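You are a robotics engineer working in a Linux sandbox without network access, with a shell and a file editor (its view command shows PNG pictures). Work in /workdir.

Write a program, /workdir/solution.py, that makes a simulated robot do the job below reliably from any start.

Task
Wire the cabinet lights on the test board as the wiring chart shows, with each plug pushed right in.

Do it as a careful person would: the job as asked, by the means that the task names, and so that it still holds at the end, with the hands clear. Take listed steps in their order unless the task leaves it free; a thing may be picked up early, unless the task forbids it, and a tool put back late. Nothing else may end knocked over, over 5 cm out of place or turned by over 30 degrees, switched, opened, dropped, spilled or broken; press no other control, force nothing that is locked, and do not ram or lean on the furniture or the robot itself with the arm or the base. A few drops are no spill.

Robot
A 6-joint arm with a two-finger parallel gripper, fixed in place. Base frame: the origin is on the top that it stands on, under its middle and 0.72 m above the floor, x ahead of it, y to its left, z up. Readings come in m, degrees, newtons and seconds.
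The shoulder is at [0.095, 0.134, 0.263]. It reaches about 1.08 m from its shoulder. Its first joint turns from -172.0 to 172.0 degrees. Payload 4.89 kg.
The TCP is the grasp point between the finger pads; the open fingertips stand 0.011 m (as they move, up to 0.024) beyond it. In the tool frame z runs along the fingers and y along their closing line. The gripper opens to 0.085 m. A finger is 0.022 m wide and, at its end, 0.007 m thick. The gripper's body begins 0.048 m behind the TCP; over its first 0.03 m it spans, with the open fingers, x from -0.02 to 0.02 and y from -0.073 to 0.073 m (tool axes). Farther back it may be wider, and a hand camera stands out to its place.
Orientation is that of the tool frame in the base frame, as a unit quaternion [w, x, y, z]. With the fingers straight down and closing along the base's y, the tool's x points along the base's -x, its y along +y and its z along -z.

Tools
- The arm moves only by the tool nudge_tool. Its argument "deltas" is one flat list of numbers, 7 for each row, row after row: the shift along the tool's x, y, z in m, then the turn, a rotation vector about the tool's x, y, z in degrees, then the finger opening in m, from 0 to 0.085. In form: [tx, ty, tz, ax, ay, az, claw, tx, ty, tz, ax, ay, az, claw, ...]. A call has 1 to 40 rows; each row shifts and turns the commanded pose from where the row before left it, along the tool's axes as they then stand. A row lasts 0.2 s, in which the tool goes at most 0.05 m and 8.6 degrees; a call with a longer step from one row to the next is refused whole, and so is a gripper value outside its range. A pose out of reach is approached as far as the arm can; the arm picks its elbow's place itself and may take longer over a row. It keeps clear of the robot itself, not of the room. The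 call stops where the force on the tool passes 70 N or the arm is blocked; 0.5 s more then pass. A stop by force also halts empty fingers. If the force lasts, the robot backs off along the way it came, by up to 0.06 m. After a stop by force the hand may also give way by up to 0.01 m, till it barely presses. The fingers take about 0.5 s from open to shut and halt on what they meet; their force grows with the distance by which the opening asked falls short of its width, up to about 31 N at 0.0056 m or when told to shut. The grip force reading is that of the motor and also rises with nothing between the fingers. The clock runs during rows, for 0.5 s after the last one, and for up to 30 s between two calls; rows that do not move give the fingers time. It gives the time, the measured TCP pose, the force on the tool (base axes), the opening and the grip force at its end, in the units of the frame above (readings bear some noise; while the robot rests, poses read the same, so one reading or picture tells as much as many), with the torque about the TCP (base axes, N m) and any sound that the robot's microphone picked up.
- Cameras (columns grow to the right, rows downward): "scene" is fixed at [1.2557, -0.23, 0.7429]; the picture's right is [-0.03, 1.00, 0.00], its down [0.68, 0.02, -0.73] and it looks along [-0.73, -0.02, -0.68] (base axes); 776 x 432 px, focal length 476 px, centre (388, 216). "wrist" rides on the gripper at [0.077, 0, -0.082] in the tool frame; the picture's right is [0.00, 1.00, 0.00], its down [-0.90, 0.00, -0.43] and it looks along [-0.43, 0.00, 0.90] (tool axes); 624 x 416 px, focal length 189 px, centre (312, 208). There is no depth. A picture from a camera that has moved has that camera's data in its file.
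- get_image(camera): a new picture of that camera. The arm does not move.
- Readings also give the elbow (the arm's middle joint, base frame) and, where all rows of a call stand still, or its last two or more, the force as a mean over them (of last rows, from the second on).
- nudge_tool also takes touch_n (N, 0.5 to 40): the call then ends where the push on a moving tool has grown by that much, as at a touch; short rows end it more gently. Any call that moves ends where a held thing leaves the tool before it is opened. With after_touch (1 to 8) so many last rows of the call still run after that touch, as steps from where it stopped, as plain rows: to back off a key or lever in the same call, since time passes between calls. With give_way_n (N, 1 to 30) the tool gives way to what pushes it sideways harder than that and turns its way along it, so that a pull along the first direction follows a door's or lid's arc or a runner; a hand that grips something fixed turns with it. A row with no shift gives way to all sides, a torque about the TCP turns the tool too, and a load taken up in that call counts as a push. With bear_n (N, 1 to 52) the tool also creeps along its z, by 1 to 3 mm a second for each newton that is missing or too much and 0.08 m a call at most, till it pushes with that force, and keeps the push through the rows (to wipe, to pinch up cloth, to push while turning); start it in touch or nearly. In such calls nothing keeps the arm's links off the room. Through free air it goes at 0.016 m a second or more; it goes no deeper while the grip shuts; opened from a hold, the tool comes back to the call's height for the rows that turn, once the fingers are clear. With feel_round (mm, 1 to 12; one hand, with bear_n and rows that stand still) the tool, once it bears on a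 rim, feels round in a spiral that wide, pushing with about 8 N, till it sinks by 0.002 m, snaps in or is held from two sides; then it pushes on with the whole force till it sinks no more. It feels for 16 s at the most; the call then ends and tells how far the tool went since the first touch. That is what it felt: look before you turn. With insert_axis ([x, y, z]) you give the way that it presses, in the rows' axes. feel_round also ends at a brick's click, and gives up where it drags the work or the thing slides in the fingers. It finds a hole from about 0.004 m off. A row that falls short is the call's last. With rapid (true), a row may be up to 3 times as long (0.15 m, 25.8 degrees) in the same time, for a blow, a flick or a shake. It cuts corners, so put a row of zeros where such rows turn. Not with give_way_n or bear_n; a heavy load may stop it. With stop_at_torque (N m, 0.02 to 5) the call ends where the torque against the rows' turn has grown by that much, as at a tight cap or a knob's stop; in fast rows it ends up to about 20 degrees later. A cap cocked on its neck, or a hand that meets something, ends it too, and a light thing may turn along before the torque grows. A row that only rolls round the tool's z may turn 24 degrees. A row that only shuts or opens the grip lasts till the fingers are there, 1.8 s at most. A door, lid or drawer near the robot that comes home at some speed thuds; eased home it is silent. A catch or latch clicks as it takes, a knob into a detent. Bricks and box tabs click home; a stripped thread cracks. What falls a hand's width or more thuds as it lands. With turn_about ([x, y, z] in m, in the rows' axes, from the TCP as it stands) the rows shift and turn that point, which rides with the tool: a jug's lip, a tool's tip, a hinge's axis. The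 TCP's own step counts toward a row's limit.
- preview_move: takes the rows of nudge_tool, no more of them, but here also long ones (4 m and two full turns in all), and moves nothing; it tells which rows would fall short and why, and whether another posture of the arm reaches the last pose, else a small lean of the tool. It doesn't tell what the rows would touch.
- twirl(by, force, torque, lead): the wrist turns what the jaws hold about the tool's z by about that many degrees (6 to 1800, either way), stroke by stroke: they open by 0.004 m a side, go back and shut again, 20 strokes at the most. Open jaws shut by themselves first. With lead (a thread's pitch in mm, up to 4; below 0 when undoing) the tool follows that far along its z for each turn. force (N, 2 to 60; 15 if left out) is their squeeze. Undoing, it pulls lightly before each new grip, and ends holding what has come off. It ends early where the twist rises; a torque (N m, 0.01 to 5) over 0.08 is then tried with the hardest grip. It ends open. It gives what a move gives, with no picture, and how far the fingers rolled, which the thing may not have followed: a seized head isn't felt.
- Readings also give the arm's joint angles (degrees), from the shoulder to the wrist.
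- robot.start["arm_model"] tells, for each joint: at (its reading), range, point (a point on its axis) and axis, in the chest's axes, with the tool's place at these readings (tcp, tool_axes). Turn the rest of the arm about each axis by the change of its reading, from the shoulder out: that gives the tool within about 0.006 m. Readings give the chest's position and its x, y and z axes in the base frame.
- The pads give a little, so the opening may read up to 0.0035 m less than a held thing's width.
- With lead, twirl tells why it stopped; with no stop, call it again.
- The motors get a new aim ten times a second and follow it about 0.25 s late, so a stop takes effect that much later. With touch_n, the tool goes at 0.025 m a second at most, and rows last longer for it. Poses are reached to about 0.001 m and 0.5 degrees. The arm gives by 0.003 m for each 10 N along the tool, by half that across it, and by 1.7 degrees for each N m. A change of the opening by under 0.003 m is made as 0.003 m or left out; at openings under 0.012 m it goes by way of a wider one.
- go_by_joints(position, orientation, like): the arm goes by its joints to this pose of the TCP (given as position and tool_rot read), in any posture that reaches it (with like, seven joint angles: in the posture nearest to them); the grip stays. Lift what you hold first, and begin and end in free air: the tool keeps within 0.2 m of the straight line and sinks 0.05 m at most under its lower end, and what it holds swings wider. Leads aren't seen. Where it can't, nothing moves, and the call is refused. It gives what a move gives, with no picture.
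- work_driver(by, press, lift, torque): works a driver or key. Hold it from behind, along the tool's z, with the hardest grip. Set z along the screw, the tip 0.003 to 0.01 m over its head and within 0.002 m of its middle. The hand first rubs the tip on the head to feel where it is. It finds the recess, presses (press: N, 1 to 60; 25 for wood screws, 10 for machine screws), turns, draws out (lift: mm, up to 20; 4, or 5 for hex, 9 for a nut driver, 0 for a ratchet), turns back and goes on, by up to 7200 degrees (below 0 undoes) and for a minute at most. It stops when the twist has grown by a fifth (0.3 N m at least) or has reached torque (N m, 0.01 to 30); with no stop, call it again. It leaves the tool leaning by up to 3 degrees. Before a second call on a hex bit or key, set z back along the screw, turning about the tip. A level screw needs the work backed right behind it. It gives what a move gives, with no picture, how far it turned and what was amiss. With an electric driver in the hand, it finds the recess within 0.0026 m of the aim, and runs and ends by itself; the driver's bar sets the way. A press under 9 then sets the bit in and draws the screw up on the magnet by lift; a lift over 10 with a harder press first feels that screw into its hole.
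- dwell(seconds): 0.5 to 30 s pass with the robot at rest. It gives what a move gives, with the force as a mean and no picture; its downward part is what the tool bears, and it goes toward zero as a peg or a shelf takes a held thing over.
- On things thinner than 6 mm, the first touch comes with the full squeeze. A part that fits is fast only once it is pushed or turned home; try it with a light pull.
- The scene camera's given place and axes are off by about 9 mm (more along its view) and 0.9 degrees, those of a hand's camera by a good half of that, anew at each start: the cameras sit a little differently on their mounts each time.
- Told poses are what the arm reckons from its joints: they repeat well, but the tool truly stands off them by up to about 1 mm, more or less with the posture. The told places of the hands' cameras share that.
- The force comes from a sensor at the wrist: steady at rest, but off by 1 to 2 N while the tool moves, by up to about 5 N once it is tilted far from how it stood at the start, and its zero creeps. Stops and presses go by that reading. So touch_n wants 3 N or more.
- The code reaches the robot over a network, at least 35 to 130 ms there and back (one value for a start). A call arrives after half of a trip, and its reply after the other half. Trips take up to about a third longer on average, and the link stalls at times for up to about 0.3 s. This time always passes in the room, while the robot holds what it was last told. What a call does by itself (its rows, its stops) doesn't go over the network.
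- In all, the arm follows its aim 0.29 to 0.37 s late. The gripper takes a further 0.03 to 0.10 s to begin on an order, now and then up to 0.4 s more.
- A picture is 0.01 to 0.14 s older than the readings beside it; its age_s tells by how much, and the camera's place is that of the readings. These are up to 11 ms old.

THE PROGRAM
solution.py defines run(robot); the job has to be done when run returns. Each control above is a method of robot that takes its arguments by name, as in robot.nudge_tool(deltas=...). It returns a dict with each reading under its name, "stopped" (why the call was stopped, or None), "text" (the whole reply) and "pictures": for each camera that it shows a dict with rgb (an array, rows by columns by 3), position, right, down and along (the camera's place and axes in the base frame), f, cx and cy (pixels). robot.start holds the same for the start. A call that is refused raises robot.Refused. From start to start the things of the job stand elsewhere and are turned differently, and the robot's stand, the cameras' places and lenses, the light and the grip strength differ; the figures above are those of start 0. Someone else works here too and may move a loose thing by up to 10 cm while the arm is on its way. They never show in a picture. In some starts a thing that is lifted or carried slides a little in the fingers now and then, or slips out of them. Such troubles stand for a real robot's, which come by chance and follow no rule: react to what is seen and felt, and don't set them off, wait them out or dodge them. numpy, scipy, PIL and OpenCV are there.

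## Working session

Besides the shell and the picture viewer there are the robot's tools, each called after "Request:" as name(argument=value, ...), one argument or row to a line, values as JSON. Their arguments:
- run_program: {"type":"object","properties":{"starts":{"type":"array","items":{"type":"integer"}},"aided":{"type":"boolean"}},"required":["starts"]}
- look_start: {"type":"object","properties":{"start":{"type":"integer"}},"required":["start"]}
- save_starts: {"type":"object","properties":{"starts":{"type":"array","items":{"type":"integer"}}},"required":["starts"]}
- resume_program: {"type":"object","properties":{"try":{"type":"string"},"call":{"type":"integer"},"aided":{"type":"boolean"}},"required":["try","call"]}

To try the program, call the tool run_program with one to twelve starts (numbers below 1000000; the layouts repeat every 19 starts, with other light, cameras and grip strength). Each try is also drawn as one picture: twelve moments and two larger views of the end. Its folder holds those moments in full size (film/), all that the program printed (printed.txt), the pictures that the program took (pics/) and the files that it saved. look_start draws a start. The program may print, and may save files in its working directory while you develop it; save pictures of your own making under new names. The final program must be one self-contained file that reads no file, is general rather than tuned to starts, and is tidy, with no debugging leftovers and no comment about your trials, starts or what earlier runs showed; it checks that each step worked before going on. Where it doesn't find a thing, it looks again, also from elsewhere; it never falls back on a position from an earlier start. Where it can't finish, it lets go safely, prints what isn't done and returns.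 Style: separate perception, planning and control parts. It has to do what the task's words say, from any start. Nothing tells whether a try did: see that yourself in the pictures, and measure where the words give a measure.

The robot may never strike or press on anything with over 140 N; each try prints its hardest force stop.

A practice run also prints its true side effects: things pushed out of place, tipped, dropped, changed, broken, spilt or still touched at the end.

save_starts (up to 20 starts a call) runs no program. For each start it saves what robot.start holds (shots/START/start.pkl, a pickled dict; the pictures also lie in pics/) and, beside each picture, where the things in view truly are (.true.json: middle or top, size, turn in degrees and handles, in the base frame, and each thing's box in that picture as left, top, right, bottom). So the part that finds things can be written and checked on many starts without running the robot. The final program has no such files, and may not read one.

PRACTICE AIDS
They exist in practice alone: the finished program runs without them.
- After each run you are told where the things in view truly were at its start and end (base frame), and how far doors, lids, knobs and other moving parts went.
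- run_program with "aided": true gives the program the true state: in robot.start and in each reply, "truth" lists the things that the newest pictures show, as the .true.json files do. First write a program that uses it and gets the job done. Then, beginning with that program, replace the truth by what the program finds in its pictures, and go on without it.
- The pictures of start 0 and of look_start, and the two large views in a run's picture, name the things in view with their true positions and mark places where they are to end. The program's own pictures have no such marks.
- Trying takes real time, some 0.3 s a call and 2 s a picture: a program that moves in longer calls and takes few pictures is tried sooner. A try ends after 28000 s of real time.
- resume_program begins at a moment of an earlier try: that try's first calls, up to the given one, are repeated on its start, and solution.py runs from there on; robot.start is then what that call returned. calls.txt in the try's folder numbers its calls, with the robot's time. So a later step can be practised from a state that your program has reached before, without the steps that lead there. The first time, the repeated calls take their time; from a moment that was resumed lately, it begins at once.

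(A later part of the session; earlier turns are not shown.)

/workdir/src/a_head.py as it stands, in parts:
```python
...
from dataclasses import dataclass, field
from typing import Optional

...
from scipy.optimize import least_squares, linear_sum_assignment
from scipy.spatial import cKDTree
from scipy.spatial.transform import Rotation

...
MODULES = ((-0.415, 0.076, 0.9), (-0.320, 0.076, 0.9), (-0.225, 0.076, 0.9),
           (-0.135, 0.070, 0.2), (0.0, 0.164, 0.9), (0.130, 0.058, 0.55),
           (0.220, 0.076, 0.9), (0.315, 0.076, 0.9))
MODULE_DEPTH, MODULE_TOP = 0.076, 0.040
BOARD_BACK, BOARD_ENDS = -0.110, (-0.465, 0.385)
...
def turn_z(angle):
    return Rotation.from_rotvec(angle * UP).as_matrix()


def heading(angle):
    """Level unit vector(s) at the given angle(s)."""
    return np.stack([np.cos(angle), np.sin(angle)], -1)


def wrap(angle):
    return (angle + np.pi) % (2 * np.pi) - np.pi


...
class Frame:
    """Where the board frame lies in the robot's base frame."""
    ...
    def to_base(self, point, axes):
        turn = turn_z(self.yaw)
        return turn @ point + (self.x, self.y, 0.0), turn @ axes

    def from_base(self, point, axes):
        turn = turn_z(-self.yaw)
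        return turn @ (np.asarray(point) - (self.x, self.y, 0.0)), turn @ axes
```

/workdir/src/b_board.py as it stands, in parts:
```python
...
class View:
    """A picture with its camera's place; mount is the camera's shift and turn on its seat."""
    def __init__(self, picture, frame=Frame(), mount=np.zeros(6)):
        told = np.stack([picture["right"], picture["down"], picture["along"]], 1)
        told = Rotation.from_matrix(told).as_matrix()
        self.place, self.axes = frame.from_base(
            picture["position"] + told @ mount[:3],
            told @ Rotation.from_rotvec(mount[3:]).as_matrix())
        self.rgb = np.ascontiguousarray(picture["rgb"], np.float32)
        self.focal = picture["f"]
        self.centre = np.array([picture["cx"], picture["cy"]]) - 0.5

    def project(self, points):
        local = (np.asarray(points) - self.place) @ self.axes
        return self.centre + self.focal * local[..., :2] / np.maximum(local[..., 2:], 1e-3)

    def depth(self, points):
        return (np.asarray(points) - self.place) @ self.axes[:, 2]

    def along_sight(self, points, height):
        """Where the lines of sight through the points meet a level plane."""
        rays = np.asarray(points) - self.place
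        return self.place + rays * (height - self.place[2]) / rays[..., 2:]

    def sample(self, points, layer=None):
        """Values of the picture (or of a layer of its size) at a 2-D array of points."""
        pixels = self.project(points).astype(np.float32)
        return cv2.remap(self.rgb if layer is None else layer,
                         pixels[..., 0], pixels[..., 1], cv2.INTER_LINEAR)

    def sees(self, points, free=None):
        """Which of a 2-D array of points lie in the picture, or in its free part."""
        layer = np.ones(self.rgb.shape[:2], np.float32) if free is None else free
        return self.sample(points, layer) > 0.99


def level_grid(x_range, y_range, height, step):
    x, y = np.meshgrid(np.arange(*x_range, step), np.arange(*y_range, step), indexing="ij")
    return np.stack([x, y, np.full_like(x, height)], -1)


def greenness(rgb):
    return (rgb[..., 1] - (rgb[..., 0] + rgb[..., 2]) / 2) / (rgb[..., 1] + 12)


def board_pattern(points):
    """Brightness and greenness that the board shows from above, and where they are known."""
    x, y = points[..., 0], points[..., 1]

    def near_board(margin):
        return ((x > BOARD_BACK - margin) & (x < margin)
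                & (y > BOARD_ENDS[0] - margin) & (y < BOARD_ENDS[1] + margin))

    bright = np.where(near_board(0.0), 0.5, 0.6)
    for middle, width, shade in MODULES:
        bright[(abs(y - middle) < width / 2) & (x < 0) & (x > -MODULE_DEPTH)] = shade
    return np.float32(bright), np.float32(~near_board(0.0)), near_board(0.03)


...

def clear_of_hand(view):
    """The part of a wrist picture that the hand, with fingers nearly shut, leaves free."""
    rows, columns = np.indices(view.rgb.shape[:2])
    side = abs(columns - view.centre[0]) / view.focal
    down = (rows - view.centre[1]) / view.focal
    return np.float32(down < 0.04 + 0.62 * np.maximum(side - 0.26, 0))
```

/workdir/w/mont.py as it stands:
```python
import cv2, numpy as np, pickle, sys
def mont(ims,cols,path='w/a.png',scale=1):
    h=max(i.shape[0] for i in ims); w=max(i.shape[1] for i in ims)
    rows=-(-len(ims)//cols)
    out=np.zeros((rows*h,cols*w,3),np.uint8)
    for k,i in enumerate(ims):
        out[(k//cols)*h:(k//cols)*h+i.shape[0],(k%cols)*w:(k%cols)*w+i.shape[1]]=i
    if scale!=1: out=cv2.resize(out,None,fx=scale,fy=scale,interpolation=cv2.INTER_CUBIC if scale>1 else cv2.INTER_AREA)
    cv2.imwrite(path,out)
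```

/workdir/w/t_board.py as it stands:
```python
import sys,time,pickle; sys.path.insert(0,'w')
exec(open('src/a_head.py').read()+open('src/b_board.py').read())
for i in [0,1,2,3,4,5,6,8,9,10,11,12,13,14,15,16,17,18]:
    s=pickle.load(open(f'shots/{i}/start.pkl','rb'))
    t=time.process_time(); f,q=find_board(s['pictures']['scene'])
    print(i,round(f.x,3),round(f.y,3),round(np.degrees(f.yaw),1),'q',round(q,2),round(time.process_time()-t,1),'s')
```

View /workdir/w/a.png

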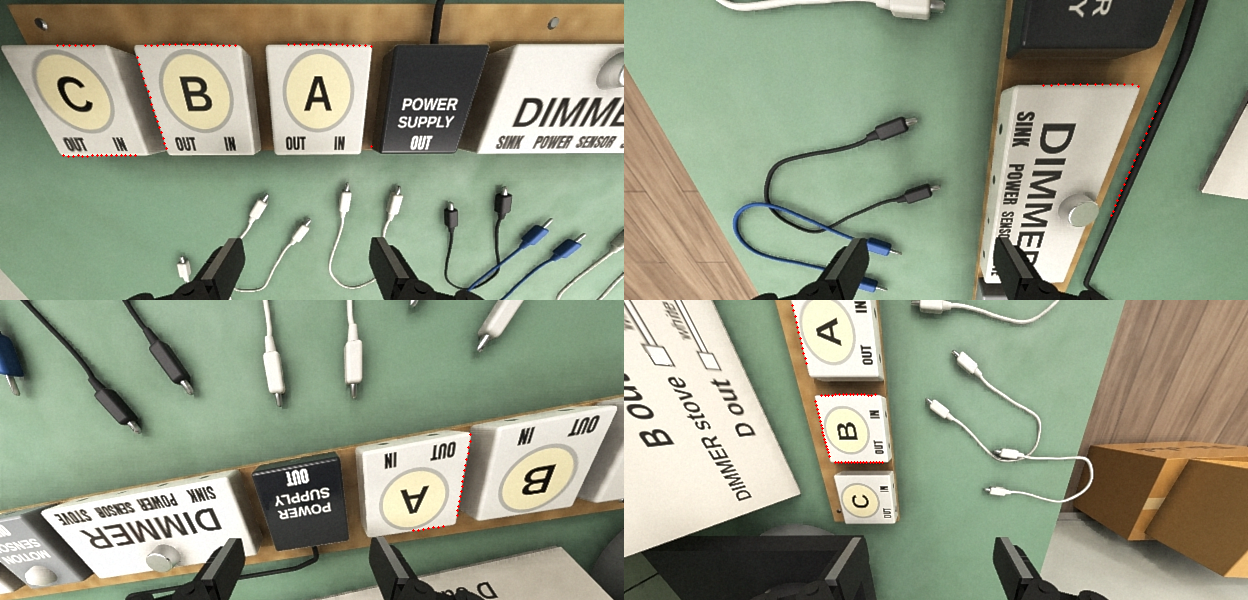

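```bash
cd /workdir; python3 - <<'E'
s=open('src/b_board.py').read()
i=s.index('def board_pattern'); 
s=s[:i]+'''def clear_of_hand(view):
    """The part of a wrist picture that the hand, with fingers nearly shut, leaves free."""
    rows, columns = np.indices(view.rgb.shape[:2])
    side = abs(columns - view.centre[0]) / view.focal
    down = (rows - view.centre[1]) / view.focal
    return np.float32(down < 0.04 + 0.62 * np.maximum(side - 0.26, 0))


def board_layers(rgb):
    """Brightness, greenness and woodiness of colours."""
    warmth = (rgb[..., 0] - rgb[..., 2]) / (rgb[..., 0] + 30)
    return rgb.mean(-1), np.clip(greenness(rgb), 0.0, 0.15), np.clip(warmth, 0.2, 0.45)


def board_pattern(points):
    """The board_layers that the board shows from above, and where they are known."""
    x, y = points[..., 0], points[..., 1]

    def near_board(margin):
        return ((x > BOARD_BACK - margin) & (x < margin)
                & (y > BOARD_ENDS[0] - margin) & (y < BOARD_ENDS[1] + margin))

    wood = near_board(0.0)
    bright = np.where(wood, 0.5, 0.6)
    for middle, width, shade in MODULES:
        top = (abs(y - middle) < width / 2) & (x < 0) & (x > -MODULE_DEPTH)
        bright[top], wood[top] = shade, False
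    return [np.float32(layer) for layer in (bright, ~near_board(0.0), wood)], near_board(0.03)


def match_board(rgb, seen, grid, yaw):
    """Best place of the board, turned by yaw, in a top view: (quality, x, y, yaw)."""
    step = grid[1, 0, 0] - grid[0, 0, 0]
    half = abs(turn_z(yaw)[:2, :2]) @ (0.14, 0.5)
    stencil = level_grid((-half[0], half[0]), (-half[1], half[1]), 0.0, step)
    patterns, known = board_pattern(stencil @ turn_z(yaw))
    weight = np.float32(known / known.sum())
    score = 0.0
    for layer, pattern, share in zip(board_layers(rgb), patterns, (0.5, 0.3, 0.2)):
        layer = np.float32(np.where(seen, layer - layer[seen].mean(), 0.0))
        pattern = (pattern - pattern[known].mean()) / pattern[known].std()
        mean, square, product = (
            cv2.matchTemplate(a, b, cv2.TM_CCORR)
            for a, b in ((layer, weight), (layer ** 2, weight), (layer, weight * pattern)))
        spread = np.maximum(square - mean ** 2, 0) + 0.1 * layer.var() + 1e-6
        score += share * product / np.sqrt(spread)
    best = np.unravel_index(score.argmax(), score.shape)
    return (score[best], *(grid[best][:2] + half), yaw)


def spot_board(picture):
    """Rough board frames from a picture that shows most of the board, the likeliest first."""
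    view = View(picture)

    def matches(step, angles):
        grid = level_grid((-1.35, 1.35), (-1.35, 1.35), 0.03, step)
        rgb, seen = view.sample(grid), view.sees(grid)
        return sorted((match_board(rgb, seen, grid, np.radians(a)) for a in angles), reverse=True)

    best = np.degrees(matches(0.01, range(0, 360, 4))[0][3])
    found = [matches(0.005, way + np.arange(-3, 4))[0] for way in (best, best + 180)]
    return [Frame(x, y, wrap(yaw)) for quality, x, y, yaw in sorted(found, reverse=True)
            if quality > 0.3]


def shared_features(pictures, frame):
    """For each two pictures, the pixels at which both show the same print on the modules."""
    step = 0.0007
    grid = level_grid((-MODULE_DEPTH - 0.02, 0.02), BOARD_ENDS, MODULE_TOP, step)
    sift, features = cv2.SIFT_create(), []
    for picture in pictures:
        view = View(picture, frame)
        usable = view.sees(grid, clear_of_hand(view))
        usable &= np.linalg.norm(grid - view.place, axis=-1) < 0.27
        keys, marks = sift.detectAndCompute(np.uint8(view.sample(grid).mean(-1)), np.uint8(usable))
        places = np.array([(key.pt[1], key.pt[0], 0.25) for key in keys]).reshape(-1, 3)
        places = grid[0, 0] + (places - 0.25) * step
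        features.append((places, view.project(places), marks))
    shared = {}
    for (i, a), (j, b) in itertools.combinations(enumerate(features), 2):
        if min(len(a[0]), len(b[0])) < 5:
            continue
        unlike = cdist(a[2], b[2]) + 1e4 * (cdist(a[0], b[0]) > 0.035)
        ranked = np.sort(unlike, 1)
        good = (ranked[:, 0] < 220) & (ranked[:, 0] < 0.7 * ranked[:, 1])
        shared[i, j] = a[1][good], b[1][unlike.argmin(1)[good]]
    return shared


def fit_mount(pictures, frame):
    """The wrist camera's shift and turn on its seat that make the pictures agree, or None."""
    shared = shared_features(pictures, frame)
    spread = np.array([0.005, 0.005, 0.008, 0.01, 0.01, 0.01])

    def misfit(mount):
        views = [View(picture, frame, mount) for picture in pictures]
        errors = [(views[i].on_level(a, MODULE_TOP) - views[j].on_level(b, MODULE_TOP))[:, :2].ravel()
                  for (i, j), (a, b) in shared.items()]
        return np.concatenate(errors + [0.0005 * mount / spread]) * 1000

    mount = np.zeros(6)
    for scale in (3.0, 0.5):
        fit = least_squares(misfit, mount, loss="cauchy", f_scale=scale, x_scale=spread)
        mount = fit.x
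    return mount if (abs(fit.fun) < 0.7).sum() > 150 else None


def module_edges(view):
    """Where a view shows the white modules' top edges against what lies below them.

    Gives the points of the nominal outline, its outward normals, and the points as seen."""
    points, normals = [], []
    for middle, width, shade in MODULES:
        across = np.arange(-MODULE_DEPTH + 0.008, -0.006, 0.004)
        along = middle + np.arange(-width / 2 + 0.008, width / 2 - 0.006, 0.004)
        edges = [([(x, middle + s * width / 2) for x in across], (0, s, 0)) for s in (-1, 1)]
        edges += [([(x, y) for y in along], (s, 0, 0)) for x, s in ((0.0, 1), (-MODULE_DEPTH, -1))]
        for places, normal in edges if shade > 0.7 else ():
            points += [(x, y, MODULE_TOP) for x, y in places]
            normals += [normal] * len(places)
    points, normals = np.array(points), np.array(normals, float)
    sight = view.place - points
    lean = (sight * normals).sum(1) / sight[:, 2]
    bare = (lean < 0.02) & (np.hypot(sight[:, 0], sight[:, 1]) < 1.2 * sight[:, 2])
    bare &= (normals[:, 1] == 0) | (lean > -0.5)
    blue, free = cv2.GaussianBlur(view.rgb[..., 2], (0, 0), 0.6), clear_of_hand(view)
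    offsets = np.linspace(-0.004, 0.004, 55)
    inner, outer = (points[:, None] + (offsets[:, None] + d) * normals[:, None] for d in (-7e-4, 7e-4))
    profile = view.sample(inner, blue) - view.sample(outer, blue)
    peak = profile.max(1)
    weight = np.clip(profile - 0.6 * peak[:, None], 0, None) + 1e-9
    seen = points + ((weight @ offsets) / weight.sum(1))[:, None] * normals
    good = bare & view.sees(outer, free).all(1) & view.sees(inner, free).all(1)
    good &= (peak > 15) & (np.maximum(profile[:, 0], profile[:, -1]) < 0.6 * peak)
    return points[good], normals[good], seen[good]


def fit_board(pictures, frame, mount):
    """The exact board frame from wrist pictures taken above it, or None if they don't fit."""
    def moved(x, y, yaw):
        place, _ = frame.to_base(np.array([x, y, 0.0]), np.eye(3))
        return Frame(place[0], place[1], frame.yaw + yaw)

    views = [View(picture, frame, mount) for picture in pictures]
    grid = level_grid((-0.22, 0.22), (-0.56, 0.56), MODULE_TOP, 0.002)
    nearness = np.array([view.sees(grid, clear_of_hand(view))
                         / np.linalg.norm(grid - view.place, axis=-1) for view in views])
    rgb = np.choose(nearness.argmax(0)[..., None], [view.sample(grid) for view in views])
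    frame = moved(*max(match_board(rgb, nearness.max(0) > 0, grid, yaw)
                       for yaw in np.radians(np.arange(-3, 3.1, 0.5)))[1:])
    for _ in range(3):
        edges = [module_edges(View(picture, frame, mount)) for picture in pictures]
        points, normals, seen = (np.concatenate(part) for part in zip(*edges))
        if min((normals[:, 0] != 0).sum(), (normals[:, 1] != 0).sum()) < 50:
            return None
        effect = np.c_[normals[:, :2], np.cross(points, normals)[:, 2], np.ones(len(points))]
        errors = ((seen - points) * normals).sum(1)
        fit = least_squares(lambda change: (effect @ change - errors) * 1000, np.zeros(4),
                            loss="cauchy", f_scale=0.5, x_scale=1e-3)
        frame = moved(*fit.x[:3])
    return frame if np.median(abs(fit.fun)) < 0.7 else None

'''
s=s.replace('''    def sample(self''','''    def on_level(self, pixels, height):
        """Where the rays of the pixels meet a level plane."""
        local = np.c_[(pixels - self.centre) / self.focal, np.ones(len(pixels))]
        return self.along_sight(self.place + local @ self.axes.T, height)

    def sample(self''')
s=s.replace('self.rgb = np.ascontiguousarray(picture["rgb"], np.float32)','self.picture = picture')
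s=s.replace('''    def project(self''','''    @cached_property
    def rgb(self):
        return np.ascontiguousarray(self.picture["rgb"], np.float32)

    def project(self''')
open('src/b_board.py','w').write(s)
s=open('src/a_head.py').read()
s=s.replace("from scipy.spatial import cKDTree\n","from scipy.spatial.distance import cdist\n").replace("from typing","from functools import cached_property\nfrom typing")
open('src/a_head.py','w').write(s)
E
sed -i 's/f,q=find_board(s\[.pictures.\]\[.scene.\])/F=spot_board(s["pictures"]["scene"]); f=F[0]; q=len(F)/' w/t_board.py; python3 w/t_board.py
cat > w/t_cal.py <<'E'
import sys,time,pickle; sys.path.insert(0,'w')
exec(open('src/a_head.py').read()+open('src/b_board.py').read())
def clear_of_hand(view):
    rows, columns = np.indices(view.rgb.shape[:2]); return np.float32(rows<232)
L=pickle.load(open('runs/005_start1/log.pkl','rb'))
for ids in ([0,2,4,12,14],[1,2,4,13],[1,3,4,12,14],[1,2,4,22,24],[1,2,4,23],[1,2,4,8,23]):
  for f0 in (Frame(0.2,0.57,0.015),Frame(0.175,0.595,-0.015)):
    P=[L[i][0] for i in ids]
    t=time.process_time(); m=fit_mount(P,f0); t1=time.process_time()-t
    if m is None: print(ids,'none'); continue
    f=fit_board(P[:3],f0,m)
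    print(ids,f and np.round([f.x*1000,f.y*1000,np.degrees(f.yaw)],2).tolist(),np.round(m[:3]*1000,1),np.round(np.degrees(m[3:]),2),round(t1,1),round(time.process_time()-t,1))
E
python3 w/t_cal.py
```

```text
0 0.453 -0.288 44.0 q 2 3.4 s
1 0.18 0.565 0.0 q 2 3.2 s
2 0.159 0.597 -179.0 q 2 2.8 s
3 0.255 0.55 0.0 q 2 2.5 s
4 0.094 0.527 179.0 q 2 3.0 s
5 0.215 0.535 0.0 q 2 3.1 s
6 0.21 0.53 0.0 q 2 2.9 s
8 0.245 0.585 0.0 q 2 3.2 s
9 0.2 0.6 0.0 q 2 2.6 s
10 0.15 0.575 0.0 q 2 2.5 s
11 0.26 0.54 0.0 q 2 2.1 s
12 0.06 0.58 -180.0 q 2 2.1 s
13 0.185 0.54 0.0 q 2 2.5 s
14 0.195 0.585 0.0 q 2 3.1 s
15 0.24 0.605 0.0 q 2 3.1 s
16 0.265 0.54 0.0 q 2 3.1 s
17 0.205 0.6 0.0 q 2 3.1 s
18 0.16 0.57 0.0 q 2 3.1 s
[0, 2, 4, 12, 14] [189.42, 585.52, -0.06] [  2.7   3.1 -11.9] [0.09 0.32 0.46] 0.7 1.6
[0, 2, 4, 12, 14] [189.43, 585.5, -0.06] [  2.7   2.9 -11.9] [0.02 0.32 0.45] 0.7 1.6
[1, 2, 4, 13] [189.37, 585.43, -0.03] [  2.7   2.6 -12.1] [-0.07  0.34  0.45] 0.6 1.5
[1, 2, 4, 13] [189.37, 585.41, -0.03] [  2.7   2.6 -12.1] [-0.05  0.34  0.45] 0.6 1.5
[1, 3, 4, 12, 14] [189.46, 585.26, -0.03] [  2.6   2.9 -12. ] [0.   0.33 0.45] 0.7 1.6
[1, 3, 4, 12, 14] [189.46, 585.28, -0.03] [  2.6   2.9 -12. ] [0.02 0.34 0.45] 0.7 1.6
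[1, 2, 4, 22, 24] [189.67, 585.25, -0.03] [  2.8   3.3 -11.8] [0.09 0.27 0.4 ] 1.0 2.0
[1, 2, 4, 22, 24] [189.68, 585.25, -0.03] [  2.8   3.2 -11.8] [0.07 0.27 0.4 ] 1.0 2.0
[1, 2, 4, 23] [189.67, 585.19, -0.03] [  2.6   2.9 -11.9] [-0.02  0.3   0.42] 0.7 1.6
[1, 2, 4, 23] [189.68, 585.18, -0.03] [  2.6   3.  -11.9] [-0.01  0.31  0.42] 0.7 1.6
[1, 2, 4, 8, 23] [189.25, 585.46, -0.03] [  3.1   5.3 -10.9] [0.91 0.24 0.4 ] 1.2 2.2
[1, 2, 4, 8, 23] [189.29, 585.43, -0.03] [  3.1   5.  -11. ] [0.81 0.24 0.39] 1.2 2.2
```

```bash
cd /workdir; python3 - <<'E'
s=open('src/b_board.py').read()
i=s.index('def board_layers'); j=s.index('def spot_board')
s=s[:i]+'''def board_patterns(points):
    """The brightness along the row of modules and the greenness round the board, as seen
    from above, each with the region in which it holds."""
    x, y = points[..., 0], points[..., 1]

    def near_board(margin):
        return ((x > BOARD_BACK - margin) & (x < margin)
                & (y > BOARD_ENDS[0] - margin) & (y < BOARD_ENDS[1] + margin))

    row = (x < 0) & (x > -MODULE_DEPTH)
    bright = np.full(x.shape, 0.55)
    for middle, width, shade in MODULES:
        bright[row & (abs(y - middle) < width / 2)] = shade
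    around = near_board(0.03)
    return (bright, around), (bright, around & row), (1.0 * ~near_board(0.0), around)


def match_board(rgb, seen, grid, yaw):
    """Best place of the board, turned by yaw, in a top view: (quality, x, y, yaw)."""
    step = grid[1, 0, 0] - grid[0, 0, 0]
    half = abs(turn_z(yaw)[:2, :2]) @ (0.14, 0.5)
    stencil = level_grid((-half[0], half[0]), (-half[1], half[1]), 0.0, step)
    layers = rgb.mean(-1), rgb.mean(-1), np.clip(greenness(rgb), 0.0, 0.15)
    score = 0.0
    for layer, (pattern, region) in zip(layers, board_patterns(stencil @ turn_z(yaw))):
        layer = np.float32(np.where(seen, layer - layer[seen].mean(), 0.0))
        weight = np.float32(region / region.sum())
        pattern = np.float32((pattern - pattern[region].mean()) / pattern[region].std())
        mean, square, product = (
            cv2.matchTemplate(a, b, cv2.TM_CCORR)
            for a, b in ((layer, weight), (layer ** 2, weight), (layer, weight * pattern)))
        score += product / np.sqrt(np.maximum(square - mean ** 2, 0) + 0.1 * layer.var() + 1e-6)
    best = np.unravel_index(score.argmax(), score.shape)
    return (score[best] / len(layers), *(grid[best][:2] + half), yaw)


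'''+s[j:]
s=s.replace('''    return [Frame(x, y, wrap(yaw)) for quality''','''    #DBG print(np.round([f[0] for f in found],2))
    return [Frame(x, y, wrap(yaw)) for quality''')
open('src/b_board.py','w').write(s)
E
sed -i "s/open('src\/b_board.py').read())/open('src\/b_board.py').read().replace('#DBG ',''))/" w/t_board.py; python3 w/t_board.py | paste - -; python3 w/t_cal.py | head -4; sed -i '/#DBG/d' src/b_board.py
```

```text
[0.66 0.47]	0 0.453 -0.284 43.0 q 2 2.5 s
[0.72 0.49]	1 0.185 0.565 0.0 q 2 2.3 s
[0.62 0.51]	2 0.26 0.6 0.0 q 2 2.5 s
[0.59 0.43]	3 0.259 0.547 -1.0 q 2 2.2 s
[0.63 0.54]	4 0.19 0.53 0.0 q 2 2.4 s
[0.66 0.5 ]	5 0.215 0.54 0.0 q 2 2.3 s
[0.66 0.52]	6 0.21 0.53 0.0 q 2 2.4 s
[0.72 0.54]	8 0.245 0.585 0.0 q 2 2.6 s
[0.67 0.53]	9 0.2 0.6 0.0 q 2 2.7 s
[0.68 0.52]	10 0.15 0.575 0.0 q 2 3.8 s
[0.72 0.53]	11 0.26 0.54 0.0 q 2 3.8 s
[0.61 0.52]	12 0.16 0.585 0.0 q 2 3.8 s
[0.61 0.49]	13 0.194 0.537 -1.0 q 2 3.2 s
[0.7  0.55]	14 0.195 0.585 0.0 q 2 3.0 s
[0.65 0.52]	15 0.24 0.6 0.0 q 2 2.8 s
[0.66 0.53]	16 0.265 0.54 0.0 q 2 3.0 s
[0.74 0.53]	17 0.205 0.595 0.0 q 2 3.0 s
[0.67 0.46]	18 0.16 0.57 0.0 q 2 3.0 s
[0, 2, 4, 12, 14] [189.42, 585.52, -0.06] [  2.7   3.1 -11.9] [0.09 0.32 0.46] 0.7 1.6
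[0, 2, 4, 12, 14] [189.43, 585.5, -0.06] [  2.7   2.9 -11.9] [0.02 0.32 0.45] 0.8 1.6
[1, 2, 4, 13] [189.37, 585.43, -0.03] [  2.7   2.6 -12.1] [-0.07  0.34  0.45] 0.6 1.5
[1, 2, 4, 13] [189.37, 585.41, -0.03] [  2.7   2.6 -12.1] [-0.05  0.34  0.45] 0.6 1.5
```

```bash
cd /workdir; cat > src/e_arm.py <<'E'

# ======================================================================================
# Control: the arm
# ======================================================================================

class Arm:
    """Moves the hand through poses given in the board frame, and takes its pictures."""

    STEP, TURN, ROWS = 0.045, np.radians(8.2), 40

    def __init__(self, robot):
        self.robot, self.frame, self.mount = robot, Frame(), np.zeros(6)
        self.reading = robot.start
        self.opening = min(self.reading["width"], 0.085)
        self.aim = self._measured()
        model = robot.start["arm_model"]
        self.side_offset = np.subtract(model["tcp"], model["point"][0]) @ model["axis"][1]

    def _measured(self):
        w, x, y, z = self.reading["tool_rot"]
        return np.array(self.reading["position"]), Rotation.from_quat([x, y, z, w]).as_matrix()

    @property
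    def pose(self):
        """Where the hand is."""
        return Hand.from_axes(*self.frame.from_base(*self._measured()))

    @property
    def target(self):
        """Where the hand was last told to be."""
        return Hand.from_axes(*self.frame.from_base(*self.aim))

    @property
    def force(self):
        return turn_z(-self.frame.yaw) @ self.reading["ft_force"]

    @property
    def width(self):
        return self.reading["width"]

    def wrist_angle(self, hand):
        """The last joint's angle with the hand upright at this place and yaw."""
        (x, y, _), _ = self.frame.to_base(hand.place, np.eye(3))
        swing = np.arctan2(y, x) - np.arcsin(min(self.side_offset / np.hypot(x, y), 1.0))
        return wrap(swing - self.frame.yaw - hand.yaw)

    def _rows(self, legs):
        """Rows along the legs (hand, opening, longest step), and the aim that each leaves."""
        start, (place, axes), rows, aims = self.target, self.aim, [], []
        for goal, opening, step in legs:
            turn = wrap(goal.yaw - start.yaw)
            wrist_turn = self.wrist_angle(goal) - self.wrist_angle(start)
            turn += 2 * np.pi * np.round((-wrist_turn - turn) / (2 * np.pi))
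            lean, shift = goal.lean - start.lean, goal.place - start.place
            count = max(1, int(np.ceil(max(np.linalg.norm(shift) / step, np.hypot(turn, lean) / self.TURN))))
            for part in np.arange(1, count + 1) / count:
                hand = Hand(start.place + part * shift, start.yaw + part * turn, start.lean + part * lean)
                new_place, new_axes = self.frame.to_base(hand.place, hand.axes)
                spin = Rotation.from_matrix(axes.T @ new_axes).as_rotvec()
                spin *= min(1.0, 1.04 * self.TURN / (np.linalg.norm(spin) + 1e-9))
                rows.append([*(axes.T @ (new_place - place)), *np.degrees(spin), opening])
                place, axes = new_place, axes @ Rotation.from_rotvec(spin).as_matrix()
                aims.append((place, axes))
            start = goal
        return rows, aims

    def leg(self, hand, opening=None, step=STEP):
        return hand, self.opening if opening is None else opening, step

    def follow(self, *legs, pressing=False, **options):
        """Runs the legs; tells whether the hand got to their end."""
        rows, aims = self._rows(legs)
        for first in range(0, len(rows), self.ROWS):
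            part = rows[first:first + self.ROWS]
            self.reading = self.robot.nudge_tool(deltas=[float(v) for row in part for v in row], **options)
            self.aim, self.opening = aims[first + len(part) - 1], part[-1][6]
            #DBG dbg_move(self)
            place, axes = self._measured()
            off = place - self.aim[0]
            twist = Rotation.from_matrix(self.aim[1].T @ axes).as_rotvec()
            astray = np.linalg.norm(off) > 0.004 or np.linalg.norm(twist) > np.radians(2)
            if self.reading["stopped"] or (astray and not pressing):
                self.aim = place, axes
                return False
            if not pressing:
                self.aim = self.aim[0] + 0.4 * off, self.aim[1] @ Rotation.from_rotvec(0.3 * twist).as_matrix()
        return True

    def move(self, hand, opening=None, step=STEP, **options):
        return self.follow(self.leg(hand, opening, step), **options)

    def picture(self, camera="wrist"):
        picture = self.robot.get_image(camera=camera)["pictures"][camera]
        #DBG dbg_picture(self, picture, camera)
        return picture

    def view(self):
        return View(self.picture(), self.frame, self.mount)

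E
cat >> src/a_head.py <<'E'

@dataclass
class Hand:
    """A pose of the TCP. The camera's side of the hand faces away from yaw; lean tips the
    fingers from straight down toward the camera's side."""
    place: np.ndarray
    yaw: float = 0.0
    lean: float = 0.0

    def __post_init__(self):
        self.place = np.array(self.place, float)

    @property
    def axes(self):
        upright = turn_z(self.yaw) @ np.diag([-1.0, 1.0, -1.0])
        return upright @ Rotation.from_rotvec([0.0, self.lean, 0.0]).as_matrix()

    @classmethod
    def from_axes(cls, place, axes):
        return cls(place, np.arctan2(-axes[0, 1], axes[1, 1]), np.arctan2(axes[2, 0], -axes[2, 2]))

    def shifted(self, x=0.0, y=0.0, z=0.0):
        return Hand(self.place + (x, y, z), self.yaw, self.lean)

    def at_height(self, z):
        return self.shifted(z=z - self.place[2])

E
cat > src/z_dbg.py <<'E'

import pickle as _pickle, time as _time
_LOG=[]
def dbg_move(arm):
    m=arm.reading; p=arm.pose; t=arm.target
    extra={k:v for k,v in m.items() if k in ('heard',)}
    print('  mv t%.1f'%m['t'],np.round(p.place*1000,1).tolist(),'yaw %.1f lean %.1f'%(np.degrees(p.yaw),np.degrees(p.lean)),'off',np.round((p.place-t.place)*1000,1).tolist(),'F',np.round(arm.force,1).tolist(),'w',m['width'],m['stopped'] or '',extra or '')
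def dbg_picture(arm,picture,camera):
    _LOG.append(dict(pic={k:v for k,v in picture.items()},cam=camera,frame=(arm.frame.x,arm.frame.y,arm.frame.yaw),mount=np.array(arm.mount),read={k:v for k,v in arm.reading.items() if k not in('pictures','text','arm_model')},tag=None))
    print('  pic',len(_LOG)-1,camera)
def dbg_tag(*a): _LOG[-1]['tag']=a
def dbg_save():
    for e in _LOG:
        if isinstance(e['pic']['rgb'],np.ndarray) and e['pic']['rgb'].ndim==3: e['pic']['rgb']=cv2.imencode('.png',e['pic']['rgb'])[1].tobytes()
    _pickle.dump(_LOG,open('log.pkl','wb'))
E
cat > src/x_survey.py <<'E'
def run(robot):
    arm=Arm(robot)
    frames=spot_board(robot.start['pictures']['scene'])
    arm.frame=frames[0]; print(arm.frame)
    pics=[]
    here=arm.target
    st=lambda y,yaw=0.0: Hand(np.r_[np.array([-0.035,y])+0.077*heading(yaw),0.125],yaw)
    first=st(-0.22)
    arm.follow(arm.leg(here.at_height(max(here.place[2],0.33)),0.02),arm.leg(first.at_height(0.33),0.02),arm.leg(first,0.02),arm.leg(first,0.02))
    pics.append(arm.picture())
    for y in (0.0,0.23):
        arm.follow(arm.leg(st(y)),arm.leg(st(y))); pics.append(arm.picture())
    h=min((st(0.02*s,s*np.pi/2) for s in (-1,1)),key=lambda h:abs(arm.wrist_angle(h)))
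    arm.follow(arm.leg(h),arm.leg(h)); pics.append(arm.picture())
    arm.mount=fit_mount(pics,arm.frame); print('mount',arm.mount)
    arm.frame=fit_board(pics[:3],arm.frame,arm.mount); print(arm.frame)
    for y in (0.22,-0.04,-0.3):
        h=Hand((0.177,y,0.16)); arm.follow(arm.leg(h),arm.leg(h)); arm.picture()
    for y in (-0.33,-0.06):
        h=Hand((0.177,y,0.07)); arm.follow(arm.leg(h),arm.leg(h)); arm.picture()
    h=Hand((0.1,-0.39,0.16))
    arm.move(h)
    for z in (0.046,0.026,0.01):
        for x,y in ((0.168,0.12),(0.2,0.1)):
            p,_=arm.frame.from_base([x,y,z],np.eye(3))
            rows,_=arm._rows([arm.leg(Hand(p).at_height(0.16)),arm.leg(Hand(p))])
            if z==0.01 or z==0.046: print(x,y,z,robot.preview_move(deltas=[float(v) for r in rows for v in r])['text'])
    dbg_save()
E
cat > build.sh <<'E'
#!/bin/bash
# usage: build.sh dbg|final files...
mode=$1; shift
if [ $mode = dbg ]; then cat "$@" src/z_dbg.py | sed 's/#DBG //' > solution.py
else cat "$@" | grep -v '#DBG ' > solution.py; fi
python3 -m py_compile solution.py
E
chmod +x build.sh; ./build.sh dbg src/a_head.py src/b_board.py src/e_arm.py src/x_survey.py
```

```text
(no output)
```

Request:
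run_program(
  starts=[19,22,26],
)

```text
start 19: the program ran to its end; ended at 31 s after 23 calls; force stops 0; side effects: none; picture: runs/008_start19/film.png
truly, at the start (base frame, m): white lead middle [0.883, -0.418, 0.002]; white plug middle [0.812, -0.481, 0.006], turned 114.0 degrees; white plug middle [0.788, -0.426, 0.006], turned 114.0 degrees; white lead middle [0.784, -0.46, 0.008]; white plug middle [0.703, -0.507, 0.006], turned 100.0 degrees; white plug middle [0.693, -0.448, 0.006], turned 100.0 degrees; white lead middle [0.671, -0.339, 0.002]; white plug middle [0.599, -0.401, 0.006], turned 112.0 degrees; white plug middle [0.577, -0.345, 0.006], turned 112.0 degrees; black lead middle [0.548, -0.163, 0.002]; black plug middle [0.558, -0.257, 0.006], turned 168.0 degrees; black plug middle [0.499, -0.245, 0.006], turned 168.0 degrees; blue lead middle [0.461, -0.136, 0.002]; blue plug middle [0.4, -0.212, 0.006], turned 123.0 degrees; blue plug middle [0.368, -0.162, 0.006], turned 123.0 degrees; white lead middle [0.507, -0.04, 0.003]
truly, at the end (base frame, m): white lead middle [0.883, -0.418, 0.002]; white plug middle [0.812, -0.481, 0.006], turned 114.0 degrees; white plug middle [0.788, -0.426, 0.006], turned 114.0 degrees; white lead middle [0.784, -0.46, 0.008]; white plug middle [0.703, -0.507, 0.006], turned 100.0 degrees; white plug middle [0.693, -0.448, 0.006], turned 100.0 degrees; white lead middle [0.671, -0.339, 0.002]; white plug middle [0.599, -0.401, 0.006], turned 112.0 degrees; white plug middle [0.577, -0.345, 0.006], turned 112.0 degrees; black lead middle [0.548, -0.163, 0.002]; black plug middle [0.558, -0.257, 0.006], turned 168.0 degrees; black plug middle [0.499, -0.245, 0.006], turned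 168.0 degrees; blue lead middle [0.461, -0.136, 0.002]; blue plug middle [0.4, -0.212, 0.006], turned 123.0 degrees; blue plug middle [0.368, -0.162, 0.006], turned 123.0 degrees; white lead middle [0.507, -0.04, 0.003]
t64(-0.28745166004062267), yaw=np.float64(0.7853981633974483))
  mv t7.5 [41.8, -220.2, 125.0] yaw 0.2 lean -0.1 off [-0.2, -0.2, 0.0] F [-0.2, 0.4, 0.2] w 0.0195  
  pic 0 wrist
  mv t9.5 [42.2, -0.6, 125.0] yaw 0.2 lean -0.1 off [0.2, -0.6, 0.0] F [-0.4, -0.5, 0.1] w 0.0195  
  pic 1 wrist
  mv t11.7 [42.3, 230.0, 125.0] yaw -0.2 lean 0.2 off [0.3, 0.0, 0.0] F [-0.3, -0.4, 0.0] w 0.0195  
  pic 2 wrist
  mv t14.8 [-34.9, -96.8, 124.6] yaw -90.2 lean 0.1 off [0.1, 0.2, -0.4] F [-0.1, 0.2, 0.2] w 0.0195  
  pic 3 wrist
mount [-0.0001688   0.00111385  0.00493252 -0.00369285 -0.00118237 -0.01426185]
Frame(x=np.float64(0.4279569327462438), y=np.float64(-0.2999696675815016), yaw=np.float64(0.7857439991617716))
  mv t19.6 [176.9, 220.3, 160.6] yaw 0.0 lean -0.0 off [-0.1, 0.3, 0.6] F [-0.4, -0.1, -0.1] w 0.0195  
  pic 4 wrist
  mv t21.8 [176.6, -40.0, 160.1] yaw 0.0 lean -0.1 off [-0.4, 0.0, 0.1] F [-0.1, 0.0, 0.2] w 0.0195  
  pic 5 wrist
  mv t24.0 [176.5, -299.9, 160.1] yaw 0.0 lean -0.1 off [-0.5, 0.1, 0.1] F [-0.2, -0.1, 0.3] w 0.0195  
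  pic 6 wrist
  mv t25.6 [176.8, -330.2, 69.9] yaw 0.0 lean -0.1 off [-0.2, -0.2, -0.1] F [-0.3, 0.0, 0.0] w 0.0195  
  pic 7 wrist
  mv t28.0 [177.2, -59.5, 69.6] yaw 0.0 lean -0.1 off [0.2, 0.5, -0.4] F [-0.3, -0.6, 0.2] w 0.0195  
  pic 8 wrist
  mv t30.4 [100.4, -389.8, 161.1] yaw 0.0 lean 0.0 off [0.4, 0.2, 1.1] F [-0.1, -0.1, 0.2] w 0.0195  
0.168 0.12 0.046 would fall short: row 17, 18, 19, 20, 21, 22, 23 (row 17: the arm would meet the robot's body; short by 0.023 m and 0.0 degrees; no clear posture reaches the last pose from here; it does with the tool turned by [-21.0, 21.0, 0.0] degrees about the base axes)
0.2 0.1 0.046 would fall short: row 17, 18, 19, 20, 21, 22 (row 17: the arm would meet the robot's body; short by 0.021 m and 0.0 degrees; no clear posture reaches the last pose from here; it does with the tool turned by [-11.0, 11.0, 0.0] degrees about the base axes)
0.168 0.12 0.01 would fall short: row 17, 18, 19, 20, 21, 22, 23, 24 (row 17: the arm would meet the robot's body; short by 0.023 m and 0.0 degrees; no clear posture reaches the last pose from here; it does with the tool turned by [-21.0, 21.0, 0.0] degrees about the base axes)
0.2 0.1 0.01 would fall short: row 17, 18, 19, 20, 21, 22, 23 (row 17: the arm would meet the robot's body; short by 0.021 m and 0.0 degrees; no clear posture reaches the last pose from here; it does with the tool turned by [-11.0, 11.0, 0.0] degrees about the base axes)

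start 22: the program crashed; ended at 13 s after 8 calls; force stops 0; side effects: pressed on wall porch s with the arm or base; picture: runs/008_start22/film.png
truly, at the start (base frame, m): white lead middle [0.378, 0.125, 0.027]; white plug middle [0.314, 0.085, 0.011], turned 22.0 degrees; white plug middle [0.288, 0.1, 0.006], turned -43.0 degrees; white lead middle [0.441, 0.351, 0.004]; white plug middle [0.343, 0.33, 0.006], turned 88.0 degrees; white plug middle [0.36, 0.382, 0.006], turned 90.0 degrees; white lead middle [0.385, 0.328, 0.002]; white plug middle [0.293, 0.307, 0.006], turned 84.0 degrees; white plug middle [0.299, 0.367, 0.006], turned 84.0 degrees; black lead middle [0.407, 0.488, 0.002]; black plug middle [0.312, 0.488, 0.006], turned 72.0 degrees; black plug middle [0.331, 0.545, 0.006], turned 72.0 degrees; blue lead middle [0.432, 0.63, 0.002]; blue plug middle [0.345, 0.586, 0.006], turned 99.0 degrees; blue plug middle [0.336, 0.645, 0.006], turned 99.0 degrees; white lead middle [0.38, 0.759, 0.002]
truly, at the end (base frame, m): white lead middle [0.378, 0.125, 0.027]; white plug middle [0.314, 0.085, 0.011], turned 22.0 degrees; white plug middle [0.288, 0.1, 0.006], turned -43.0 degrees; white lead middle [0.441, 0.351, 0.004]; white plug middle [0.343, 0.33, 0.006], turned 88.0 degrees; white plug middle [0.36, 0.382, 0.006], turned 90.0 degrees; white lead middle [0.385, 0.328, 0.002]; white plug middle [0.293, 0.307, 0.006], turned 84.0 degrees; white plug middle [0.299, 0.367, 0.006], turned 84.0 degrees; black lead middle [0.407, 0.488, 0.002]; black plug middle [0.312, 0.488, 0.006], turned 72.0 degrees; black plug middle [0.331, 0.545, 0.006], turned 72.0 degrees; blue lead middle [0.432, 0.63, 0.002]; blue plug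 middle [0.345, 0.586, 0.006], turned 99.0 degrees; blue plug middle [0.336, 0.645, 0.006], turned 99.0 degrees; white lead middle [0.38, 0.759, 0.002]
Frame(x=np.float64(0.21999999999996944), y=np.float64(0.5299999999999705), yaw=np.float64(0.0))
  mv t7.3 [-207.5, -115.6, 411.9] yaw 0.1 lean 0.5 off [-249.5, 104.4, 286.9] F [0.1, -0.1, 0.0] w 0.0204 stopped in row 6: the arm was blocked (upper arm on something outside); the commanded pose is now the measured one 
  pic 0 wrist
  mv t8.4 [-206.3, -114.2, 409.3] yaw 0.3 lean 0.6 off [-248.3, -114.2, 284.3] F [0.3, 0.3, 0.0] w 0.0204 stopped in row 2: the arm was blocked; the commanded pose is now the measured one 
  pic 1 wrist
  mv t9.5 [-205.1, -109.6, 407.5] yaw 0.3 lean 0.5 off [-247.1, -339.6, 282.5] F [-0.1, -0.5, 0.0] w 0.0204 stopped in row 2: the arm was blocked; the commanded pose is now the measured one 
  pic 2 wrist
  mv t12.8 [-35.2, 97.3, 125.1] yaw 90.2 lean -0.3 off [-0.2, 0.3, 0.1] F [-0.2, -1.0, 0.3] w 0.0204  
  pic 3 wrist
mount None
Traceback (most recent call last):
  File "solution.py", line 439, in run
    arm.frame=fit_board(pics[:3],arm.frame,arm.mount); print(arm.frame)
              ~~~~~~~~~^^^^^^^^^^^^^^^^^^^^^^^^^^^^^^
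  File "solution.py", line 306, in fit_board
    views = [View(picture, frame, mount) for picture in pictures]
             ~~~~^^^^^^^^^^^^^^^^^^^^^^^
  File "solution.py", line 121, in __init__
    picture["position"] + told @ mount[:3],
                                 ~~~~~^^^^
TypeError: 'NoneType' object is not subscriptable

start 26: the program ran to its end; ended at 31 s after 23 calls; force stops 0; side effects: none; picture: runs/008_start26/film.png
truly, at the start (base frame, m): white lead middle [0.462, 0.179, 0.002]; white plug middle [0.367, 0.173, 0.006], turned 75.0 degrees; white plug middle [0.383, 0.231, 0.006], turned 75.0 degrees; white lead middle [0.486, 0.431, 0.003]; white plug middle [0.415, 0.369, 0.007], turned 112.0 degrees; white plug middle [0.391, 0.424, 0.006], turned 112.0 degrees; white lead middle [0.393, 0.37, 0.002]; white plug middle [0.301, 0.349, 0.006], turned 84.0 degrees; white plug middle [0.307, 0.409, 0.006], turned 84.0 degrees; black lead middle [0.426, 0.494, 0.002]; black plug middle [0.331, 0.493, 0.006], turned 72.0 degrees; black plug middle [0.349, 0.55, 0.006], turned 72.0 degrees; blue lead middle [0.399, 0.732, 0.002]; blue plug middle [0.341, 0.657, 0.006], turned 119.0 degrees; blue plug middle [0.303, 0.705, 0.006], turned 125.0 degrees; white lead middle [0.424, 0.752, 0.004]
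truly, at the end (base frame, m): white lead middle [0.462, 0.179, 0.002]; white plug middle [0.367, 0.173, 0.006], turned 75.0 degrees; white plug middle [0.383, 0.231, 0.006], turned 75.0 degrees; white lead middle [0.486, 0.431, 0.003]; white plug middle [0.415, 0.369, 0.007], turned 112.0 degrees; white plug middle [0.391, 0.424, 0.006], turned 112.0 degrees; white lead middle [0.393, 0.37, 0.002]; white plug middle [0.301, 0.349, 0.006], turned 84.0 degrees; white plug middle [0.307, 0.409, 0.006], turned 84.0 degrees; black lead middle [0.426, 0.494, 0.002]; black plug middle [0.331, 0.493, 0.006], turned 72.0 degrees; black plug middle [0.349, 0.55, 0.006], turned 72.0 degrees; blue lead middle [0.399, 0.732, 0.002]; blue plug middle [0.341, 0.657, 0.006], turned 119.0 degrees; blue plug middle [0.303, 0.705, 0.006], turned 125.0 degrees; white lead middle [0.424, 0.752, 0.004]
Frame(x=np.float64(0.2499999999999688), y=np.float64(0.5849999999999693), yaw=np.float64(0.0))
  mv t6.7 [41.4, -220.1, 124.9] yaw -0.1 lean -0.1 off [-0.6, -0.1, -0.1] F [0.0, -0.4, 0.2] w 0.02  
  pic 0 wrist
  mv t8.8 [40.9, 0.0, 125.2] yaw -0.1 lean -0.1 off [-1.1, 0.0, 0.2] F [-0.3, -0.3, 0.4] w 0.02  
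  pic 1 wrist
  mv t11.2 [41.0, 229.4, 125.8] yaw -0.1 lean -0.1 off [-1.0, -0.6, 0.8] F [0.1, -0.6, -0.1] w 0.02  
  pic 2 wrist
  mv t14.5 [-34.4, 96.3, 125.1] yaw 90.2 lean -0.4 off [0.6, -0.7, 0.1] F [-0.2, 0.3, 0.4] w 0.02  
  pic 3 wrist
mount [-0.00391802 -0.00238182 -0.00456712  0.0002596   0.00168626  0.00151742]
Frame(x=np.float64(0.23958818746414148), y=np.float64(0.5841480553872853), yaw=np.float64(-0.0003442599090930648))
  mv t19.2 [176.9, 219.7, 160.4] yaw 0.2 lean 0.1 off [-0.1, -0.3, 0.4] F [-0.3, -0.4, -0.3] w 0.02  
  pic 4 wrist
  mv t21.4 [177.0, -40.1, 160.4] yaw 0.4 lean 0.1 off [0.0, -0.1, 0.4] F [-0.6, 0.5, -0.1] w 0.02  
  pic 5 wrist
  mv t23.8 [176.3, -299.7, 160.9] yaw -0.3 lean -0.0 off [-0.7, 0.3, 0.9] F [-0.3, 0.8, 0.1] w 0.02  
  pic 6 wrist
  mv t25.5 [176.4, -329.3, 70.9] yaw -0.3 lean -0.1 off [-0.6, 0.7, 0.9] F [-0.0, 0.3, 0.4] w 0.02  
  pic 7 wrist
  mv t28.1 [176.3, -59.0, 70.3] yaw 0.2 lean -0.1 off [-0.7, 1.0, 0.3] F [-0.2, -0.5, 0.0] w 0.02  
  pic 8 wrist
  mv t30.6 [100.0, -389.7, 159.5] yaw 0.4 lean -0.2 off [0.0, 0.3, -0.5] F [-0.5, 0.2, 0.2] w 0.02  
0.168 0.12 0.046 would fall short: row 4, 5, 6, 7, 8 (row 4: the arm would meet the robot's body; short by 0.034 m and 0.0 degrees; no clear posture reaches the last pose from here; it does with the tool turned by [0.0, 15.0, 0.0] degrees about the base axes)
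0.2 0.1 0.046 would fall short: row 3, 4, 5, 6, 7 (row 3: the arm would meet the robot's body; short by 0.015 m and 0.0 degrees; no clear posture reaches the last pose from here; it does with the tool turned by [0.0, 15.0, 0.0] degrees about the base axes)
0.168 0.12 0.01 would fall short: row 4, 5, 6, 7, 8, 9 (row 4: the arm would meet the robot's body; short by 0.034 m and 0.0 degrees; no clear posture reaches the last pose from here; it does with the tool turned by [0.0, 15.0, 0.0] degrees about the base axes)
0.2 0.1 0.01 would fall short: row 3, 4, 5, 6, 7, 8 (row 3: the arm would meet the robot's body; short by 0.015 m and 0.0 degrees; no clear posture reaches the last pose from here; it does with the tool turned by [0.0, 15.0, 0.0] degrees about the base axes)
```

```bash
cd /workdir; cat runs/*_start22/printed.txt | cut -c1-250
```

```text
Frame(x=np.float64(0.21999999999996944), y=np.float64(0.5299999999999705), yaw=np.float64(0.0))
  mv t7.3 [-207.5, -115.6, 411.9] yaw 0.1 lean 0.5 off [-249.5, 104.4, 286.9] F [0.1, -0.1, 0.0] w 0.0204 stopped in row 6: the arm was blocked (upper arm on something outside); the commanded pose is now the measured one 
  pic 0 wrist
  mv t8.4 [-206.3, -114.2, 409.3] yaw 0.3 lean 0.6 off [-248.3, -114.2, 284.3] F [0.3, 0.3, 0.0] w 0.0204 stopped in row 2: the arm was blocked; the commanded pose is now the measured one 
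  pic 1 wrist
  mv t9.5 [-205.1, -109.6, 407.5] yaw 0.3 lean 0.5 off [-247.1, -339.6, 282.5] F [-0.1, -0.5, 0.0] w 0.0204 stopped in row 2: the arm was blocked; the commanded pose is now the measured one 
  pic 2 wrist
  mv t12.8 [-35.2, 97.3, 125.1] yaw 90.2 lean -0.3 off [-0.2, 0.3, 0.1] F [-0.2, -1.0, 0.3] w 0.0204  
  pic 3 wrist
mount None
Traceback (most recent call last):
  File "solution.py", line 439, in run
    arm.frame=fit_board(pics[:3],arm.frame,arm.mount); print(arm.frame)
              ~~~~~~~~~^^^^^^^^^^^^^^^^^^^^^^^^^^^^^^
  File "solution.py", line 306, in fit_board
    views = [View(picture, frame, mount) for picture in pictures]
             ~~~~^^^^^^^^^^^^^^^^^^^^^^^
  File "solution.py", line 121, in __init__
    picture["position"] + told @ mount[:3],
                                 ~~~~~^^^^
TypeError: 'NoneType' object is not subscriptable
```

```bash
cd /workdir; cat > w/m4.py <<'E'
import sys,time,pickle; sys.path.insert(0,'w')
exec(open('src/a_head.py').read()+open('src/b_board.py').read())
from mont import mont
ims=[]
def line(im,v,a,b,col):
    P=np.linspace(a,b,40); uv=v.project(P); ok=v.depth(P)>0.1
    cv2.polylines(im,[np.int32(uv[ok])],False,col,1,cv2.LINE_AA)
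for i in (3,15,11,0):
    s=pickle.load(open(f'shots/{i}/start.pkl','rb')); p=s['pictures']['scene']
    f=spot_board(p)[0]; v=View(p,f); im=np.uint8(v.rgb[...,::-1]).copy()
    line(im,v,(0.28,-0.66,0),(0.28,0.7,0),(0,0,255)); line(im,v,(-0.40,-0.66,0),(0.28,-0.66,0),(0,0,255)); line(im,v,(-0.40,-0.66,0),(-0.40,0.7,0),(0,0,255)); line(im,v,(-0.40,0.7,0),(0.28,0.7,0),(0,0,255))
    for y,c in ((-0.7,(255,0,0)),(-0.8,(255,0,255))): line(im,v,(-0.4,y,-0.72),(1.5,y,-0.72),c)
    line(im,v,(-0.42,-0.7,0),(-0.42,-0.7,0.6),(255,0,0))
    ims.append(im); print(i,f)
ims.append(cv2.resize(cv2.imread(sorted(__import__('glob').glob('runs/008_start22/film/*'))[5]),(776,432)))
ims.append(cv2.imread('runs/008_start22/pics/000_scene.png'))
mont(ims,2)
exec(open('src/z_dbg.py').read())
L=pickle.load(open('runs/008_start26/log.pkl','rb'))
for e in L: print(e['read']['position'],e['read']['joint angles'],e['read']['elbow'])
E
python3 w/m4.py; cat runs/008_start22/pics/000_wrist.json;  ls runs/008_start22/pics runs/008_start22/film
```

```text
3 Frame(x=np.float64(0.25870488054050533), y=np.float64(0.5473671844793855), yaw=np.float64(-0.017453292519943098))
15 Frame(x=np.float64(0.23999999999996902), y=np.float64(0.599999999999969), yaw=np.float64(0.0))
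11 Frame(x=np.float64(0.2599999999999686), y=np.float64(0.5399999999999703), yaw=np.float64(0.0))
0 Frame(x=np.float64(0.4533886982579041), y=np.float64(-0.28384337878167787), yaw=np.float64(0.7504915783575616))
[0.2914, 0.3649, 0.1249] [39.6, 10.3, 0.0, 132.9, 143.3, 90.0, 39.7] [0.114, 0.0538, 0.6811]
[0.2909, 0.585, 0.1252] [56.2, 31.3, 0.0, 100.1, 131.3, 90.1, 56.3] [0.1768, 0.187, 0.6262]
[0.291, 0.8144, 0.1258] [65.1, 58.4, 0.0, 49.0, 107.4, 90.1, 65.2] [0.206, 0.3309, 0.4859]
[0.2156, 0.6813, 0.1251] [66.0, 38.7, 0.0, 86.9, 125.9, 89.8, -24.2] [0.1619, 0.245, 0.595]
[0.4166, 0.8038, 0.1604] [57.3, 63.5, 0.0, 33.9, 97.4, 89.9, 57.1] [0.2601, 0.324, 0.4531]
[0.4166, 0.544, 0.1604] [44.8, 30.6, 0.0, 94.7, 125.4, 89.8, 44.5] [0.2089, 0.1571, 0.629]
[0.4158, 0.2844, 0.1609] [21.7, 8.4, 0.0, 127.2, 135.5, 90.2, 21.9] [0.115, 0.029, 0.6838]
[0.4159, 0.2548, 0.0709] [17.8, 19.5, 0.0, 134.1, 153.6, 90.0, 18.0] [0.1928, 0.0499, 0.6639]
[0.4159, 0.5251, 0.0703] [43.7, 37.1, 0.0, 100.6, 137.7, 90.1, 43.5] [0.2402, 0.1822, 0.6018]
{"position": [-0.178, 0.464, 0.5324], "right": [0.0032, 1.0, 0.0001], "down": [0.9021, -0.0029, 0.4316], "along": [0.4316, -0.0013, -0.9021], "f": 188.9, "cx": 312.0, "cy": 208.0, "age_s": 0.086}runs/008_start22/film:
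00_0s.png
01_0s.png
02_7s.png
03_7s.png
04_7s.png
05_7s.png
06_13s.png
07_13s.png
08_13s.png
09_13s.png
10_13s.png
11_13s.png

runs/008_start22/pics:
000_scene.json
000_scene.png
000_wrist.json
000_wrist.png
003_wrist.json
003_wrist.png
005_wrist.json
005_wrist.png
007_wrist.json
007_wrist.png
010_wrist.json
010_wrist.png
```

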